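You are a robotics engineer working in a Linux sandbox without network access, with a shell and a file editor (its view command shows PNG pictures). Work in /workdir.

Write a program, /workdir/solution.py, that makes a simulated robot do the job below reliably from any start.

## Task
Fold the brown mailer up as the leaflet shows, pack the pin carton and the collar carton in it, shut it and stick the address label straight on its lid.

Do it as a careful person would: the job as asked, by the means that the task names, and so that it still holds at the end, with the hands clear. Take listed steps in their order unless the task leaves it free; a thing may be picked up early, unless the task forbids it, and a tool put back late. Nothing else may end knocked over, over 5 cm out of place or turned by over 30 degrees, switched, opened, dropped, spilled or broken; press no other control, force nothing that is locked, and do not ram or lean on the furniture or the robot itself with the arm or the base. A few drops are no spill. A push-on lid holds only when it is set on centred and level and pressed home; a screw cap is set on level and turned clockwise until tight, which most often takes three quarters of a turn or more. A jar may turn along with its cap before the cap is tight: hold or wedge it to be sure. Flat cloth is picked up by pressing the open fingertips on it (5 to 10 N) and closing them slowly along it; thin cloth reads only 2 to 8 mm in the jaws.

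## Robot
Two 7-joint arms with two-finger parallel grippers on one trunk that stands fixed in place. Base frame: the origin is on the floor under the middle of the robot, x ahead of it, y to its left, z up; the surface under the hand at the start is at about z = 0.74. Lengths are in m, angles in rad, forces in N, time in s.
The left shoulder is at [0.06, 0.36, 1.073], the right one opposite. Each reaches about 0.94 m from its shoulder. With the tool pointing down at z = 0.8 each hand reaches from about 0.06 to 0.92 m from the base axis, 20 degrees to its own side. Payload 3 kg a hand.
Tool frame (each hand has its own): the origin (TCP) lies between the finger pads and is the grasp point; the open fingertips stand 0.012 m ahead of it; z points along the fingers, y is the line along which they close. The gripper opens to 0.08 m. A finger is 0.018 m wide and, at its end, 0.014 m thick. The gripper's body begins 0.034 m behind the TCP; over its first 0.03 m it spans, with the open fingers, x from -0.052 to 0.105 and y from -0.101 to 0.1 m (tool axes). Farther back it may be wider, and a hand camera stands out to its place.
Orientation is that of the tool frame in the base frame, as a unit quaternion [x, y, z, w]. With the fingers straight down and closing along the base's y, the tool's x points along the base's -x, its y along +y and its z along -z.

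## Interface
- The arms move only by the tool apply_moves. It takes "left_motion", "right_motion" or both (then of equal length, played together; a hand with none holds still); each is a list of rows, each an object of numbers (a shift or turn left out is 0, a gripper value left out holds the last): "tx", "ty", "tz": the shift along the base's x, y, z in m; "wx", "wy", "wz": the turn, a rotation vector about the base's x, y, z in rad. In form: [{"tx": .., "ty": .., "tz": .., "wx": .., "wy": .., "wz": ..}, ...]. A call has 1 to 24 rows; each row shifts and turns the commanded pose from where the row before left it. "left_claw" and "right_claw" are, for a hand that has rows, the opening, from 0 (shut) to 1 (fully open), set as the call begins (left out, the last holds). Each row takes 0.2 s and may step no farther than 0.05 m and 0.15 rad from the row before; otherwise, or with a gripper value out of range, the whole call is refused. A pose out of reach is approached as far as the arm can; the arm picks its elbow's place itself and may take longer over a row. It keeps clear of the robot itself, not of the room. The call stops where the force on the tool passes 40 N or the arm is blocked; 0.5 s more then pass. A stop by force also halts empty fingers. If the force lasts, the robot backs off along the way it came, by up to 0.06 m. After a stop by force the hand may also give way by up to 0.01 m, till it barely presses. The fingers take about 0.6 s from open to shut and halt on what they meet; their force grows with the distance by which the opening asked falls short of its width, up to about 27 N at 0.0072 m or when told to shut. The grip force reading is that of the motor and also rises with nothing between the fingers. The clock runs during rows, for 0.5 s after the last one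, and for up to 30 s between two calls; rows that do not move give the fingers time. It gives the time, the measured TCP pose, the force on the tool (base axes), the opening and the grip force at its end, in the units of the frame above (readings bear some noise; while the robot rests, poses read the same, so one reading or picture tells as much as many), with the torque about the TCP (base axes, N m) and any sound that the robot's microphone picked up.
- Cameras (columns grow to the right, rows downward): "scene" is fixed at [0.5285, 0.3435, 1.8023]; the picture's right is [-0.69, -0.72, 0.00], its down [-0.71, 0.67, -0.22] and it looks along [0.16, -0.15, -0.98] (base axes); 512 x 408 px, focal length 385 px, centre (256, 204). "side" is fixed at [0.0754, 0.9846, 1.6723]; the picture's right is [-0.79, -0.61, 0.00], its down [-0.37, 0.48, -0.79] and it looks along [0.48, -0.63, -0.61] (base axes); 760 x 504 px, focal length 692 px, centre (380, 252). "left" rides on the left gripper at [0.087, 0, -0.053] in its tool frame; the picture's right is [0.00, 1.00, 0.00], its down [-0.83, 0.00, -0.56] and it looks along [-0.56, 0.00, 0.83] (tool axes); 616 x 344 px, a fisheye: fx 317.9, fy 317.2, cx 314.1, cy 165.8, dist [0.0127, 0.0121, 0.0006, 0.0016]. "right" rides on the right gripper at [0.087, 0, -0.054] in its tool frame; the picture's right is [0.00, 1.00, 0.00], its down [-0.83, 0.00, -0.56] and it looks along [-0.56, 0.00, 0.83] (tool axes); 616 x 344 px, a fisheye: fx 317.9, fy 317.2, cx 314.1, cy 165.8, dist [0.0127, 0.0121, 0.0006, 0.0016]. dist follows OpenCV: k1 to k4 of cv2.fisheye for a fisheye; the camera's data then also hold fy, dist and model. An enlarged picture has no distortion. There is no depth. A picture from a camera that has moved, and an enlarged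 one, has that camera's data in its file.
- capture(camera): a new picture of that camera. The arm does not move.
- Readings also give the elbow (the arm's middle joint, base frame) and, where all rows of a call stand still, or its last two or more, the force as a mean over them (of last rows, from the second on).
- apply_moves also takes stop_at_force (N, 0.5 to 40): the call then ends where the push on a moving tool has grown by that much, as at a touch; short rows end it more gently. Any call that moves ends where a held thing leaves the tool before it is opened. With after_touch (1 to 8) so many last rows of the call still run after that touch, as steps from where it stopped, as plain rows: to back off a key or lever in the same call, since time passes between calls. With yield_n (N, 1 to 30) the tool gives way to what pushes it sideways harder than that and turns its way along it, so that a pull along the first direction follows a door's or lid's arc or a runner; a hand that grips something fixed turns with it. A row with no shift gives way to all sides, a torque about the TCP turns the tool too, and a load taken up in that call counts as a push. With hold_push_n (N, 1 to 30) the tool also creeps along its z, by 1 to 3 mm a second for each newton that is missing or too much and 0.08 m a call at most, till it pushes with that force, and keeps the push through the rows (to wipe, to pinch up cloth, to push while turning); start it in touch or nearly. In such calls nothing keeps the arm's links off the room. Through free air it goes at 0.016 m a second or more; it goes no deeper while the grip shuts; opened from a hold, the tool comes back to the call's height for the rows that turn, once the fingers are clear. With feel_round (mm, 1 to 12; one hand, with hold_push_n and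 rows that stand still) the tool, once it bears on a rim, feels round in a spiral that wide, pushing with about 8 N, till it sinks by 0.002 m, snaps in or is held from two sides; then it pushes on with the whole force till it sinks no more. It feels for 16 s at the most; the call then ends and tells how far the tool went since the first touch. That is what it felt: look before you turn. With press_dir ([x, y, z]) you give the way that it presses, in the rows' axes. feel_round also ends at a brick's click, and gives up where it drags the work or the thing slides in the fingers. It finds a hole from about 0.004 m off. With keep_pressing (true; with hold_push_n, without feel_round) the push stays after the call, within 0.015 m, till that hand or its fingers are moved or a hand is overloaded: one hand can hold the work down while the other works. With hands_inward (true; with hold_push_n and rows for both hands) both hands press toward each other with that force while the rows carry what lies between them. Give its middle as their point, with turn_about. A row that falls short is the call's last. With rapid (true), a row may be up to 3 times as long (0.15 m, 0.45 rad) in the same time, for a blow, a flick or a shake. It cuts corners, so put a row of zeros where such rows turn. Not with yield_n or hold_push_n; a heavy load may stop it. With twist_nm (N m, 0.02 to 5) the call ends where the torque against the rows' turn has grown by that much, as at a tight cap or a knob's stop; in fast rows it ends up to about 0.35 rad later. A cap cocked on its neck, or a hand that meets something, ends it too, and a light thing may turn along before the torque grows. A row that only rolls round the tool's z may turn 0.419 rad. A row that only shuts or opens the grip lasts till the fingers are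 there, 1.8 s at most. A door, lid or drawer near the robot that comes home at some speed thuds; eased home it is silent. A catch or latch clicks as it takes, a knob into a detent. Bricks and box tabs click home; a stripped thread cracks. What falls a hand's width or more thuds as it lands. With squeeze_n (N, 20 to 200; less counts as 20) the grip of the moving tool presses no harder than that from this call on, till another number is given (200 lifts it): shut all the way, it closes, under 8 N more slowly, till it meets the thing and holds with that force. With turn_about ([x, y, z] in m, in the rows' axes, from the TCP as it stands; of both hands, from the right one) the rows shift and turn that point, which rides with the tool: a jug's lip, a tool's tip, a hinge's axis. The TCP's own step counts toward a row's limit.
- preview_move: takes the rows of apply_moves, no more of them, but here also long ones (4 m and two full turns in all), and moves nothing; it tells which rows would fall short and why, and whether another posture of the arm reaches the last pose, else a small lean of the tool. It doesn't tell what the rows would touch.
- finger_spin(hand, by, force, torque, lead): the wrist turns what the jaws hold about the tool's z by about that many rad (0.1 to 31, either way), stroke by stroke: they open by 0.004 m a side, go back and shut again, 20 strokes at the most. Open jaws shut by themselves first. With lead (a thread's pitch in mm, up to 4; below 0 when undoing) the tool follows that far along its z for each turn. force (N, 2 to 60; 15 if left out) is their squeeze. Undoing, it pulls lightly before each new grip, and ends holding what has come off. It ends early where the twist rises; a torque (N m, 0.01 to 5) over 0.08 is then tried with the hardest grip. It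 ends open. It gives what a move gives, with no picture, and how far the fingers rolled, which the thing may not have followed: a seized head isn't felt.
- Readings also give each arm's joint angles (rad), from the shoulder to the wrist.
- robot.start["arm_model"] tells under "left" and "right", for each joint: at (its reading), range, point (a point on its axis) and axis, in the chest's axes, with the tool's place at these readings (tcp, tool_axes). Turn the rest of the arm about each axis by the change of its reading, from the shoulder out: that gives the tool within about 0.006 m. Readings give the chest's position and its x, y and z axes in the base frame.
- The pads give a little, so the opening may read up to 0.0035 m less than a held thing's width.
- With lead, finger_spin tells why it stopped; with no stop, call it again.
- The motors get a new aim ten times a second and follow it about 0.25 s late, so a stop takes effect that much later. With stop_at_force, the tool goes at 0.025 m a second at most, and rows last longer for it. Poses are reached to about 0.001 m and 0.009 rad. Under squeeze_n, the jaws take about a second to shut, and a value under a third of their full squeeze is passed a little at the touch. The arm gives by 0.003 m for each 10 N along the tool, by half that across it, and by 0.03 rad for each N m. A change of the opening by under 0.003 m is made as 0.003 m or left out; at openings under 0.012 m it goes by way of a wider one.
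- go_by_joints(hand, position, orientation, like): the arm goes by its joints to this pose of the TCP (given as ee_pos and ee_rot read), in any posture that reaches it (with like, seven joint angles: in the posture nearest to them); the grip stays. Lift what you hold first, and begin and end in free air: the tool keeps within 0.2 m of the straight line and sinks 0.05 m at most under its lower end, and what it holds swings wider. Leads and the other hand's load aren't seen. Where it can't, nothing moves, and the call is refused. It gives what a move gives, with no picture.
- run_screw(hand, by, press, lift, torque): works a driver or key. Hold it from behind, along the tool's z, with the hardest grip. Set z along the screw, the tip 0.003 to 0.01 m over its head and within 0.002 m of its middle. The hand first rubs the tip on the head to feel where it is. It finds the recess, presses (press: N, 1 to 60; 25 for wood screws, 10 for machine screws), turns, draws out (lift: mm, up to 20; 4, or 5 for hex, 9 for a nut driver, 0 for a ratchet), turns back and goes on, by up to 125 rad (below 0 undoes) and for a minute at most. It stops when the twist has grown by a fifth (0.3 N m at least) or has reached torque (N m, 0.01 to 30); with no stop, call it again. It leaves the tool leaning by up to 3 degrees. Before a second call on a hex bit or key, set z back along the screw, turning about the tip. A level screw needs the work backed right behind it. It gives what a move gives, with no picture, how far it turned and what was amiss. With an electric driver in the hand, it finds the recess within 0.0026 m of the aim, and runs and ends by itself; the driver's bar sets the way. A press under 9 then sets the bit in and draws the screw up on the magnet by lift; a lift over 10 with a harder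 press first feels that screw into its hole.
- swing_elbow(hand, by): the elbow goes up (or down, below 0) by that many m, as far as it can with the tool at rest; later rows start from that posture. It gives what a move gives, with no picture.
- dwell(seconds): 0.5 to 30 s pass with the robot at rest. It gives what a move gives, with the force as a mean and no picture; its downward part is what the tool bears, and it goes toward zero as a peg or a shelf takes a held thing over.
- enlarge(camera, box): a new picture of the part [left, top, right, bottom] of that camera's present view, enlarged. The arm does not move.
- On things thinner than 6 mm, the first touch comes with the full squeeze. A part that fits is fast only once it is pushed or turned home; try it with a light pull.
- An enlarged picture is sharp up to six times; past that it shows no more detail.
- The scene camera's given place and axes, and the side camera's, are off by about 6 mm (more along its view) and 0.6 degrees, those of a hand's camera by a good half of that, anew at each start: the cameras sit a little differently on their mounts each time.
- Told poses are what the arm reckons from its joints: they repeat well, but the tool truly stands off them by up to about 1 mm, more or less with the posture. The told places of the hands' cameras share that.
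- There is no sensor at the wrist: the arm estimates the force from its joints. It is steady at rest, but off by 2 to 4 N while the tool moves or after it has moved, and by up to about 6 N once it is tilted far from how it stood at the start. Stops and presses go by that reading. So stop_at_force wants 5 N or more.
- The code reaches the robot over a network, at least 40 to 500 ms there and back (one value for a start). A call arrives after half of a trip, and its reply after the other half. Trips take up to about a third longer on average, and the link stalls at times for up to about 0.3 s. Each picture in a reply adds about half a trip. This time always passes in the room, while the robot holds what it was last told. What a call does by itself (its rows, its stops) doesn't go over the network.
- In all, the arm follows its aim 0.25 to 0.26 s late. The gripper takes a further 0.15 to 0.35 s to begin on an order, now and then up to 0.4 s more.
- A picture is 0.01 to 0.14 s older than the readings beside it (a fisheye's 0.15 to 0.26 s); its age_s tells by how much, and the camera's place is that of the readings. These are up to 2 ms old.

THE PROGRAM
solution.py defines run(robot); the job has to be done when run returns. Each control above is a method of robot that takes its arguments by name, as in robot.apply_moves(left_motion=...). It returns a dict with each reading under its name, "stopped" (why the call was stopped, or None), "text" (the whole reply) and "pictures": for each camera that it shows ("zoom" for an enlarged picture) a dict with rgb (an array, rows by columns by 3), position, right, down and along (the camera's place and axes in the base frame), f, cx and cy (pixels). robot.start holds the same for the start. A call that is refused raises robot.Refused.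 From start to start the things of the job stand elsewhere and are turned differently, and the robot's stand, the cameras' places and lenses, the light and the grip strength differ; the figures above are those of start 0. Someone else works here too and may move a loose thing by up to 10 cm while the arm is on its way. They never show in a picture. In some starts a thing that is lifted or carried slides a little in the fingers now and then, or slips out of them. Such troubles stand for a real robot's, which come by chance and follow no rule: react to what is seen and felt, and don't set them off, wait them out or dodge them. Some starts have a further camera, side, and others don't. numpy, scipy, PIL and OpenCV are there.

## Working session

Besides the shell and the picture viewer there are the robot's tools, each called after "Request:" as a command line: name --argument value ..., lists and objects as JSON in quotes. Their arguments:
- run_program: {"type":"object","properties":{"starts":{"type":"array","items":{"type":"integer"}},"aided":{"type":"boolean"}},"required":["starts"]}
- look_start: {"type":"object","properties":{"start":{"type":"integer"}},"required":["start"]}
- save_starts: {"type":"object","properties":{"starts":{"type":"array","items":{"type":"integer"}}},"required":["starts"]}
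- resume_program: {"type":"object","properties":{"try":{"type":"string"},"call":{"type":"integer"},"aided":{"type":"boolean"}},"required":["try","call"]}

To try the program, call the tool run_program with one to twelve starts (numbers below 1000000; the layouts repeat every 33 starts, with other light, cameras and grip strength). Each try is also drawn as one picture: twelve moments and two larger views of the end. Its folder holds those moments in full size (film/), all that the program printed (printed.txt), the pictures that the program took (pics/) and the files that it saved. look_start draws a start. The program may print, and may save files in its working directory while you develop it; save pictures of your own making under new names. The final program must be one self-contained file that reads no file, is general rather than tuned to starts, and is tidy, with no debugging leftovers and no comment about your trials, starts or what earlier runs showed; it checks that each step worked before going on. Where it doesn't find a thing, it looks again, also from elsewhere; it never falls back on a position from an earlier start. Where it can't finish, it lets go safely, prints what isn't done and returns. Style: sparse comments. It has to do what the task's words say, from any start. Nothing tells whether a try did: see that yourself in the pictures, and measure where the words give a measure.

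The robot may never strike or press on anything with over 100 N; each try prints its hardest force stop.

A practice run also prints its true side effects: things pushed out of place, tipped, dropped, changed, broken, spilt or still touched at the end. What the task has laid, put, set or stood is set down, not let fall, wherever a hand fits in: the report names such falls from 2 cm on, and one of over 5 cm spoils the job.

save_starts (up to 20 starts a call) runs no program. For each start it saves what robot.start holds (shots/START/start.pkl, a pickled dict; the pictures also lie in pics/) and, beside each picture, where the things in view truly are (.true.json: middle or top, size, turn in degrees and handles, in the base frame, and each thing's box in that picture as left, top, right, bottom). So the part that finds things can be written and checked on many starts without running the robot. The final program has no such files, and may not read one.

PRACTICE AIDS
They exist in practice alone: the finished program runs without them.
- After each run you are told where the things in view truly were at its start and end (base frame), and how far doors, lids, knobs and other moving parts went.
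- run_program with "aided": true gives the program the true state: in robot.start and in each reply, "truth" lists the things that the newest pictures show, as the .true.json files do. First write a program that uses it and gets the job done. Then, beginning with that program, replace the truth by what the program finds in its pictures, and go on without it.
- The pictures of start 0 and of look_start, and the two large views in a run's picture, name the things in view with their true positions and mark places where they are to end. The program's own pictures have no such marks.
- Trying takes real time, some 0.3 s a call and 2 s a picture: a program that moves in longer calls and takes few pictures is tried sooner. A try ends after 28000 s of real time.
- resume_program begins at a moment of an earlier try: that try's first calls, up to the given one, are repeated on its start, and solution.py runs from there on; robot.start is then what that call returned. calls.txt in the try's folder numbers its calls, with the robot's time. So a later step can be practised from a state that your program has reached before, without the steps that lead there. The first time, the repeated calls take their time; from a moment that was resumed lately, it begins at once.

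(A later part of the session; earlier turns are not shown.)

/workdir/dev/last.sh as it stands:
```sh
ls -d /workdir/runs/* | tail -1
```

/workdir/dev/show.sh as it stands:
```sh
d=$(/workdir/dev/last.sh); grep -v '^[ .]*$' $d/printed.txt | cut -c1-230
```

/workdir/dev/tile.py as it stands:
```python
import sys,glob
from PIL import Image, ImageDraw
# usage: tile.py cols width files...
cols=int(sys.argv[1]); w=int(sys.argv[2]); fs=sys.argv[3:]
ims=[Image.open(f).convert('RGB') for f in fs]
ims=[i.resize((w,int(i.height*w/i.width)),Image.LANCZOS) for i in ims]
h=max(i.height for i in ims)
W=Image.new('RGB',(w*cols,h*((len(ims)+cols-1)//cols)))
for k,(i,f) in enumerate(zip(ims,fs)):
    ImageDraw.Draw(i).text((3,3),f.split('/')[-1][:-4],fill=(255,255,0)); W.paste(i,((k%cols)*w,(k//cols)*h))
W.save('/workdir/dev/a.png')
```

```bash
cd /workdir; bash dev/show.sh | tail -n +6; d=$(bash dev/last.sh); python3 dev/tile.py 2 640 $d/z0.png $d/z1.png
```

```text
[12] 140 t=61 L e[1 1 -1] F[-5 4 27] w60 R e[1 -1 1] F[0 -8 4] w48 M 1,1,1 0 t0 fw=138 lfe=-5 rfe=-5
[14] 164 t=68 L e[1 2 -1] F[-4 4 25] w60 R e[1 -3 5] F[-4 -13 15] w48 M 1,1,1 0 t0 fw=150 lfe=-41 rfe=-41
[15] back t=73 L e[1 2 -1] F[-5 3 26] w60 R e[0 1 -1] F[-1 1 2] w48 M 1,1,1 0 t0 fw=88 lfe=-19 rfe=-19
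[17] free t=77 L e[0 0 0] F[-0 -0 -1] w60 R e[0 -0 -1] F[-0 -1 -0] w48 M 1,1,1 0 t0 fw=88 lfe=-19 rfe=-19
[21] hold t=87 L e[-1 -1 1] F[-0 1 -2] w40 R e[-0 0 -1] F[-6 -11 31] w71 M 0,0,2 0 t0 fw=88 lfe=-19 rfe=-19?
[25] push z0=0.7 t=94 L e[0 5 1] F[2 12 -3] w40 R e[0 1 -1] F[-5 -10 30] w71 M 0,0,2 0 t0 fw=88 lfe=-19 rfe=-19?
[26] up t=99 L e[0 5 2] F[3 11 3] w39 R e[0 1 -1] F[-5 -10 30] w71 M 0,-2,2 0 t0 fw=88 lfe=-19 rfe=-19? tf=38
[27] off t=102 L e[-1 0 -0] F[-1 0 -1] w40 R e[0 1 -1] F[-5 -10 30] w71 M 0,-2,2 0 t0 fw=88 lfe=-19 rfe=-19? tf=16
[28] under t=105 L e[-0 1 1] F[-0 6 -0] w40 R e[0 1 -1] F[-5 -9 30] w71 M 0,-2,2 0 t0 fw=88 lfe=-19 lid=3 rfe=-19? tf=31
[30] swing t=113 L e[-1 -0 0] F[-1 0 0] w40 R e[0 1 -1] F[-5 -9 30] w71 M 1,-1,2 0 t0 bw=59 lid=11 tf=22
[31] let go t=116 L e[-1 -0 -0] F[-1 1 1] w40 R e[0 1 -0] F[-5 -9 30] w71 M 1,-1,2 0 t0 bw=28 tf=17
[32] 240,47 t=118 L e[-1 0 -0] F[-1 -0 1] w40 R e[0 1 -0] F[-4 -8 29] w71 M 1,-1,2 0 t0 bw=28 tf=17
[33] 185,28 t=120 L e[-2 1 1] F[-2 2 3] w40 R e[0 1 -0] F[-4 -8 30] w71 M 1,-1,2 0 t0 bw=33 tf=17
[34] 150,28 t=122 L e[-1 0 1] F[-1 3 4] w40 R e[0 1 -0] F[-5 -9 30] w71 M 1,-1,2 0 t0 bw=41 lid=3 tf=17
[35] 120,30 t=123 L e[-1 0 2] F[-3 3 2] w40 R e[0 1 -0] F[-5 -7 29] w71 M 1,-1,2 0 t0 bw=50 lid=4 tf=17
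[36] 95,38 t=125 L e[-2 -1 1] F[-3 0 4] w40 R e[0 1 -0] F[-5 -7 29] w71 M 1,-1,2 0 t0 bw=59 lid=5 tf=17
[37] 70,50 t=126 L e[-1 0 -0] F[-2 2 -1] w40 R e[0 1 -0] F[-4 -7 29] w71 M 1,-1,3 0 t0 bw=70 lid=5 tf=17
[38] 140 t=130 L e[-1 2 2] F[-2 5 4] w40 R e[0 1 -0] F[-4 -8 30] w71 M 1,-1,1 0 t0 bw=136 fw=88 lfe=-19 rfe=-19? tf=17?
[40] 164 t=137 L e[-1 3 6] F[-8 8 18] w40 R e[0 1 -0] F[-4 -7 29] w71 M 1,-1,1 0 t0 bw=148 fw=86 lbe=-28 lfe=-19 rbe=-28 rfe=-19? tf=17?
[43] back t=143 L e[-2 -0 -0] F[-1 0 -2] w40 R e[0 1 -0] F[-4 -7 29] w71 M 1,-1,2 0 t0 bw=87 fw=86 lbe=-13 lfe=-19 rbe=-13 rfe=-19? tf=17?
[45] free t=148 L e[-1 -0 0] F[-1 0 0] w40 R e[0 0 0] F[-3 -1 1] w70 M 1,-1,2 0 t0 bw=87 fw=86 lbe=-13 lfe=-19 rbe=-13? rfe=-19? tf=17
```

View /workdir/dev/a.png

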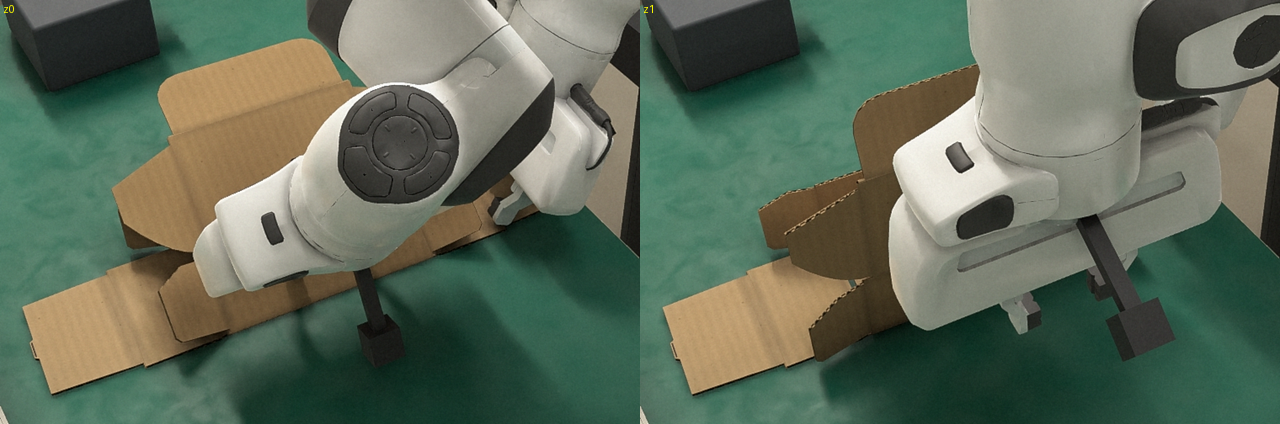

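```bash
cd /workdir; ls; ls src dev runs; cat src/a_motion.py
```

```text
dev
pics
runs
shots
solution.py
src
start0
dev:
a.png
b.png
e1.py
e2.py
e3.py
e4.py
e5.py
e6.py
e7.py
e8.py
geom.py
kin.py
last.sh
lib0.py
rect.py
sheet0.png
sheet1.png
sheet2.png
show.sh
t1.py
table.py
tile.py

runs:
003_start2
004_start2
005_start18
006_start18
007_start18
008_start18
009_start18
010_start18
011_start20
012_start20
013_start20
014_start20
015_start20
016_start20
017_start20
018_start8
019_start8
020_start8
021_start8

src:
a_motion.py
dbg.py
r.py
w1.py
w2.py
import math

import cv2
import numpy as np
from scipy.optimize import least_squares
from scipy.spatial.transform import Rotation as Rot

HANDS = ("left", "right")
OTHER = {"left": "right", "right": "left"}

# Points of the hand in the tool frame (mm).
TIP = (0, 0, 12)
TIP_AHEAD = (-9, 0, 12)  # fingertip edge on the side away from the camera
TIP_BEHIND = (9, 0, 12)


class Failed(Exception):
    pass


def cos(a):
    return math.cos(math.radians(a))


def sin(a):
    return math.sin(math.radians(a))


def wrap(a):
    return (a + 180) % 360 - 180


def rot(axis, a):
    return Rot.from_euler(axis, a, degrees=True)


def hand_rot(camera, lean=0.0, towards=None):
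    """Fingers down, camera at this bearing, wrist leant towards a bearing (the camera's by default)."""
    towards = camera if towards is None else towards
    tilt = Rot.from_rotvec(math.radians(lean) * np.array([-sin(towards), cos(towards), 0]))
    return tilt * rot("z", camera) * rot("x", 180)


class Frame:
    """A level frame on the table; all lengths in this program are in mm, angles in degrees."""

    def __init__(self, x, y, z, yaw):
        self.origin = np.array([x, y, z], float)
        self.yaw = yaw
        self.rot = rot("z", yaw)

    def point(self, p):
        return self.origin + self.rot.apply(np.asarray(p, float))

    def local(self, p):
        return self.rot.inv().apply(np.asarray(p, float) - self.origin)

    def pose(self, p, q, at=TIP):
        """The tool pose that puts the hand's point `at` on p."""
        q = self.rot * q
        return self.point(p) - q.apply(np.asarray(at, float)), q


class Arms:
    def __init__(self, robot):
        self.robot = robot
        self.last = robot.start
        self.aim = {}
        self.sync(*HANDS)

    def pose(self, hand):
        return np.array(self.last[hand + "_ee_pos"]) * 1000, Rot.from_quat(self.last[hand + "_ee_rot"])

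    def at(self, hand, point=TIP):
        p, q = self.pose(hand)
        return p + q.apply(np.asarray(point, float))

    def force(self, hand):
        return np.array(self.last[hand + "_contact_force"])

    def width(self, hand):
        return self.last[hand + "_grip_width"] * 1000

    def sync(self, *hands):
        for hand in hands:
            self.aim[hand] = self.pose(hand)

    def rows(self, paths, speed, spin):
        rows = {hand: [] for hand in paths}
        now = dict(self.aim)
        for i in range(max(map(len, paths.values()))):
            steps = {}
            for hand, path in paths.items():
                p, q = path[min(i, len(path) - 1)]
                steps[hand] = np.r_[(p - now[hand][0]) / 1000, (q * now[hand][1].inv()).as_rotvec()]
                now[hand] = (p, q)
            seconds = max(max(1000 * np.linalg.norm(s[:3]) / speed, math.degrees(np.linalg.norm(s[3:])) / spin)
                          for s in steps.values())
            n = max(1, math.ceil(seconds / 0.2 - 1e-6))
            for hand, s in steps.items():
                rows[hand] += [dict(zip(("tx", "ty", "tz", "wx", "wy", "wz"), map(float, s / n)))] * n
        return rows, now

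    def move(self, paths, speed=200, spin=40, rest=0, jaws=None, **options):
        """Runs each hand through its poses. False if the move was stopped."""
        paths = {hand: path if isinstance(path, list) else [path] for hand, path in paths.items()}
        rows, end = self.rows(paths, speed, spin)
        for hand, opening in (jaws or {}).items():
            options[hand + "_claw"] = float(np.clip(opening / 80, 0, 1))
        rows = {hand: r + [{"tx": 0.0}] * rest for hand, r in rows.items()}
        for i in range(0, len(next(iter(rows.values()))), 24):
            chunk = {hand + "_motion": r[i:i + 24] for hand, r in rows.items()}
            self.last = self.robot.apply_moves(**chunk, **options)
            if self.last["stopped"]:
                self.sync(*paths)
                return False
        self.aim = end
        return True

    def shifted(self, hand, by):
        p, q = self.aim[hand]
        return p + by, q

    def grip(self, hand, opening, rest=4):
        self.move({hand: self.aim[hand]}, rest=rest, jaws={hand: opening})
        return self.width(hand)

    def wait(self, seconds):
        self.last = self.robot.dwell(seconds=seconds)

    def touch_down(self, hand, depth):
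        """Sinks until the hand touches something. False if it doesn't within this depth."""
        return not self.move({hand: self.shifted(hand, [0, 0, -depth])}, speed=10, stop_at_force=6)

    def press(self, hand, force=25):
        self.move({hand: self.aim[hand]}, rest=8, hold_push_n=force, keep_pressing=True, press_dir=[0, 0, -1])

    def rise(self, hand, by):
        self.move({hand: self.shifted(hand, [0, 0, by])}, speed=100, rest=1)
        self.sync(hand)
```

```bash
cd /workdir; cat src/dbg.py src/w1.py src/w2.py src/r.py; cat dev/show.sh dev/last.sh dev/tile.py
```

```text
# ---- dev only
from PIL import Image
TRUTH = {}
class Spy:
    def __init__(s, robot):
        s._r = robot; s.start = robot.start; s.Refused = robot.Refused; s.n = 0; s._take(robot.start)
    def _take(s, r):
        for t in r.get('truth', []): TRUTH[t['name'].replace('brown mailer ', '')] = dict(t, n=s.n)
    def __getattr__(s, k):
        f = getattr(s._r, k)
        def g(**kw):
            r = f(**kw); s.n += 1; s._take(r)
            if r.get('stopped') and 'stop_at_force' not in kw: print(f'  [{s.n}] STOPPED', r['stopped'][:150])
            if k == 'apply_moves':
                for l in r['text'].split('\n'):
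                    if l.strip() and not l.startswith(('time', 'left_', 'right_', 'chest', 'left joints', 'right joints', 'stopped', 'stops so far')): print(f'   [{s.n}]>', l[:200])
            return r
        return g
def true_frame():
    t = TRUTH['brown mailer']; return Frame(t['centre'][0] * 1000, t['centre'][1] * 1000, 740, t['yaw'])
def rep(A, M, tag='', only=None):
    R = M.rot.inv(); f = lambda v: '[' + ' '.join(f'{x:.0f}' for x in v) + ']'
    m = TRUTH['brown mailer']; c = M.local(np.array(m['centre']) * 1000)
    ab = lambda n: ''.join(w[0] for w in n.split()) if n != 'lid' else 'lid'
    hs = [f"{h[0].upper()} e{f(R.apply(A.pose(h)[0] - A.aim[h][0]))} F{f(R.apply(A.force(h)))} w{A.width(h):.0f}" for h in HANDS]
    ang = ' '.join(f"{ab(n)}={t['now']:.0f}{'' if t['n'] == A.robot.n else '?'}" for n, t in sorted(TRUTH.items()) if 'now' in t and abs(t['now']) > 1.5 and (only is None or ab(n) in only.split()))
    print(f"[{A.robot.n}] {tag} t={A.last['time']:.0f}", *hs, f"M {c[0]:.0f},{c[1]:.0f},{c[2]:.0f} {wrap(m['yaw'] - M.yaw):.0f} t{m['tilt']}", ang)
def snap(A, cam, name):
    p = A.robot.capture(camera=cam)['pictures'][cam]; Image.fromarray(p['rgb']).save(name + '.png'); return p
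CAMS = {}
def zoom(A, cam, pt, half, name):
    if cam not in CAMS: CAMS[cam] = A.robot.capture(camera=cam)['pictures'][cam]
    p = CAMS[cam]; d = np.asarray(pt) / 1000 - p['position']; z = d @ p['along']
    u = p['cx'] + p['f'] * (d @ p['right']) / z; v = p['cy'] + p['f'] * (d @ p['down']) / z; h = half / 1000 * p['f'] / z
    H, W = p['rgb'].shape[:2]
    r = A.robot.enlarge(camera=cam, box=[int(max(0, u - h)), int(max(0, v - h * H / W)), int(min(W, u + h)), int(min(H, v + h * H / W))])
    Image.fromarray(r['pictures']['zoom']['rgb']).save(name + '.png')
def done(): print('.\n' * 2 + ' ' * 3000)


def lift_edge(A, hand, M, hinge, length, pose_at):
    """Raises a flat panel by friction on its cut edge, then gets the fingertips under it.

    pose_at(out, z, lean) is the pose with the fingertips' edge that far out from the box's middle.
    """
    def on_arc(r, a, z0):
        return pose_at(hinge + r * cos(a), z0 + r * sin(a), 0)

    def under(a, lean, depth, overlap):
        r = length - overlap
        return pose_at(hinge + r * cos(a) - depth * sin(lean), 1.5 + r * sin(a) - depth * cos(lean), lean)

    A.move({hand: pose_at(hinge + length + 6, 6, 0)}, speed=100, rest=1)
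    A.sync(hand)
    A.touch_down(hand, 12)
    z0 = M.local(A.at(hand))[2] + 0.3
    A.move({hand: on_arc(length + 4, 0, z0)}, speed=10)
    A.move({hand: on_arc(length - 5, 0, z0)}, speed=10, rest=1); rep(A, M, f'push z0={z0:.1f}')
    A.move({hand: [on_arc(length - 5, a, z0) for a in range(7, 43, 7)]}, speed=15, rest=3); rep(A, M, 'up')
    A.move({hand: [on_arc(length + 20, 42, z0), pose_at(hinge + length + 10, 25, 15), under(12, 15, 9, -8)]}, speed=50); rep(A, M, 'off')
    A.move({hand: [under(12, 15, 9, 3), under(20, 25, 10, 3), under(30, 30, 12, 2), under(38, 30, 15, 1)]}, speed=20); rep(A, M, 'under')


def fold_front(A, M):
    def pose_at(out, z, lean):
        return M.pose([0, -out, z], hand_rot(-90, lean), TIP_AHEAD)

    def behind(a):
        r, lean = 50, np.interp(a, [30, 60, 90, 150], [30, 45, 50, 35])
        return pose_at(51.4 + r * cos(a) + 1.5 * sin(a), 1.5 + r * sin(a) - 1.5 * cos(a), lean)

    hold = lambda z: M.pose([0, 44, z], hand_rot(90, 30), TIP_BEHIND)
    A.move({"left": hold(100), "right": pose_at(125, 100, 0)}, jaws={"left": 60, "right": 48})
    A.move({"left": hold(8)}); A.touch_down("left", 10); A.press("left"); rep(A, M, 'hold')
    lift_edge(A, "right", M, 51.4, 62.6, pose_at)
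    A.move({"right": [behind(a) for a in range(40, 141, 10)]}, speed=40); rep(A, M, '140')
    A.move({"right": [behind(a) for a in range(144, 157, 3)]}, speed=15); A.wait(4); rep(A, M, '164')
    A.move({"right": [behind(a) for a in range(150, 69, -10)]}, speed=40); rep(A, M, 'back')
    A.move({"right": [pose_at(100, 60, 40), pose_at(110, 130, 0)]})
    A.rise("left", 100); rep(A, M, 'free')


def fold_back(A, M):
    def pose_at(out, z, lean):
        return M.pose([0, out, z], hand_rot(90, lean), TIP_AHEAD)

    def behind(a):
        r, lean = 52, np.interp(a, [90, 150], [50, 35])
        return pose_at(51.4 + r * cos(a) + 1.5 * sin(a), 1.5 + r * sin(a) - 1.5 * cos(a), lean)

    hold = lambda z: M.pose([-156, 0, z], hand_rot(180, 30), TIP_BEHIND)
    A.move({"left": pose_at(280, 100, 0), "right": hold(130)}, jaws={"left": 40, "right": 70})
    A.move({"right": hold(8)}); A.touch_down("right", 10); A.press("right", 30); rep(A, M, 'hold')
    lift_edge(A, "left", M, 214.2, 55.8, pose_at)
    swing = [pose_at(*p) for p in ((242, 49, 35), (220, 101, 40), (168, 156, 45), (116, 181, 45))]
    A.move({"left": swing}, speed=70); A.wait(3); rep(A, M, 'swing', 'bw lid tf')
    A.move({"left": [pose_at(170, 158, 45), pose_at(225, 120, 45), pose_at(245, 100, 45)]}, speed=70); rep(A, M, 'let go', 'bw lid tf')
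    for y, z, lean in ((240, 47, 45), (185, 28, 45), (150, 28, 45), (120, 30, 46), (95, 38, 50), (70, 50, 52)):
        A.move({"left": pose_at(y, z, lean)}, speed=60); rep(A, M, f'{y},{z}', 'bw lid tf')
    A.move({"left": [behind(a) for a in range(80, 141, 10)]}, speed=40); rep(A, M, '140')
    A.move({"left": [behind(a) for a in range(144, 157, 3)]}, speed=15); A.wait(4); rep(A, M, '164')
    zoom(A, 'side', M.point([0, 0, 50]), 250, 'z0')
    A.move({"left": [behind(a) for a in range(150, 69, -10)]}, speed=40); rep(A, M, 'back')
    A.move({"left": [pose_at(170, 70, 45), pose_at(200, 150, 0)]})
    A.rise("right", 100); rep(A, M, 'free')
    zoom(A, 'side', M.point([0, 0, 50]), 250, 'z1')




def nook_point(nook, yaw, gap):
    x, y, sx, sy = nook
    wide, deep = 9 * abs(cos(yaw)) + 14 * abs(sin(yaw)), 9 * abs(sin(yaw)) + 14 * abs(cos(yaw))
    return np.array([x + sx * (wide + gap), y + sy * (deep + gap), 0])


def cage(A, M, nooks, places):
    def pose(hand, F, gap, z):
        p = F.point(nook_point(nooks[hand], F.yaw, gap)); p[2] = z
        return Frame(0, 0, 0, 0).pose(p, hand_rot(180))
    A.move({h: pose(h, M, 6, 840) for h in HANDS}, jaws={h: 0 for h in HANDS})
    A.move({h: pose(h, M, 6, 746) for h in HANDS}, speed=100, rest=1); A.sync(*HANDS)
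    z = {}
    for h in HANDS:
        A.touch_down(h, 10); z[h] = A.at(h)[2] + 1.3
        A.move({h: pose(h, M, 6, z[h])})
    print(z)
    A.move({h: pose(h, M, 1.5, z[h]) for h in HANDS}, speed=20); rep(A, M, 'caged')
    for F in places:
        Fs = [Frame(*(M.origin + (F.origin - M.origin) * t), M.yaw + (F.yaw - M.yaw) * t) for t in np.linspace(0, 1, 8)[1:]]
        A.move({h: [pose(h, G, 1.5, z[h]) for G in Fs] for h in HANDS}, speed=25, stop_at_force=10); rep(A, F, 'moved')
        print('   tip z', [float(round(A.at(h)[2] - z[h], 1)) for h in HANDS]); M = F; print(A.last['stopped'])
    A.move({h: [pose(h, M, 5, z[h] + 1), pose(h, M, 5, 840)] for h in HANDS}); rep(A, M, 'free')


def run(robot):
    A = Arms(Spy(robot)); M = true_frame()
    fold_front(A, true_frame())
    fold_back(A, true_frame())
    done()
d=$(/workdir/dev/last.sh); grep -v '^[ .]*$' $d/printed.txt | cut -c1-230
ls -d /workdir/runs/* | tail -1
import sys,glob
from PIL import Image, ImageDraw
# usage: tile.py cols width files...
cols=int(sys.argv[1]); w=int(sys.argv[2]); fs=sys.argv[3:]
ims=[Image.open(f).convert('RGB') for f in fs]
ims=[i.resize((w,int(i.height*w/i.width)),Image.LANCZOS) for i in ims]
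h=max(i.height for i in ims)
W=Image.new('RGB',(w*cols,h*((len(ims)+cols-1)//cols)))
for k,(i,f) in enumerate(zip(ims,fs)):
    ImageDraw.Draw(i).text((3,3),f.split('/')[-1][:-4],fill=(255,255,0)); W.paste(i,((k%cols)*w,(k//cols)*h))
W.save('/workdir/dev/a.png')
```

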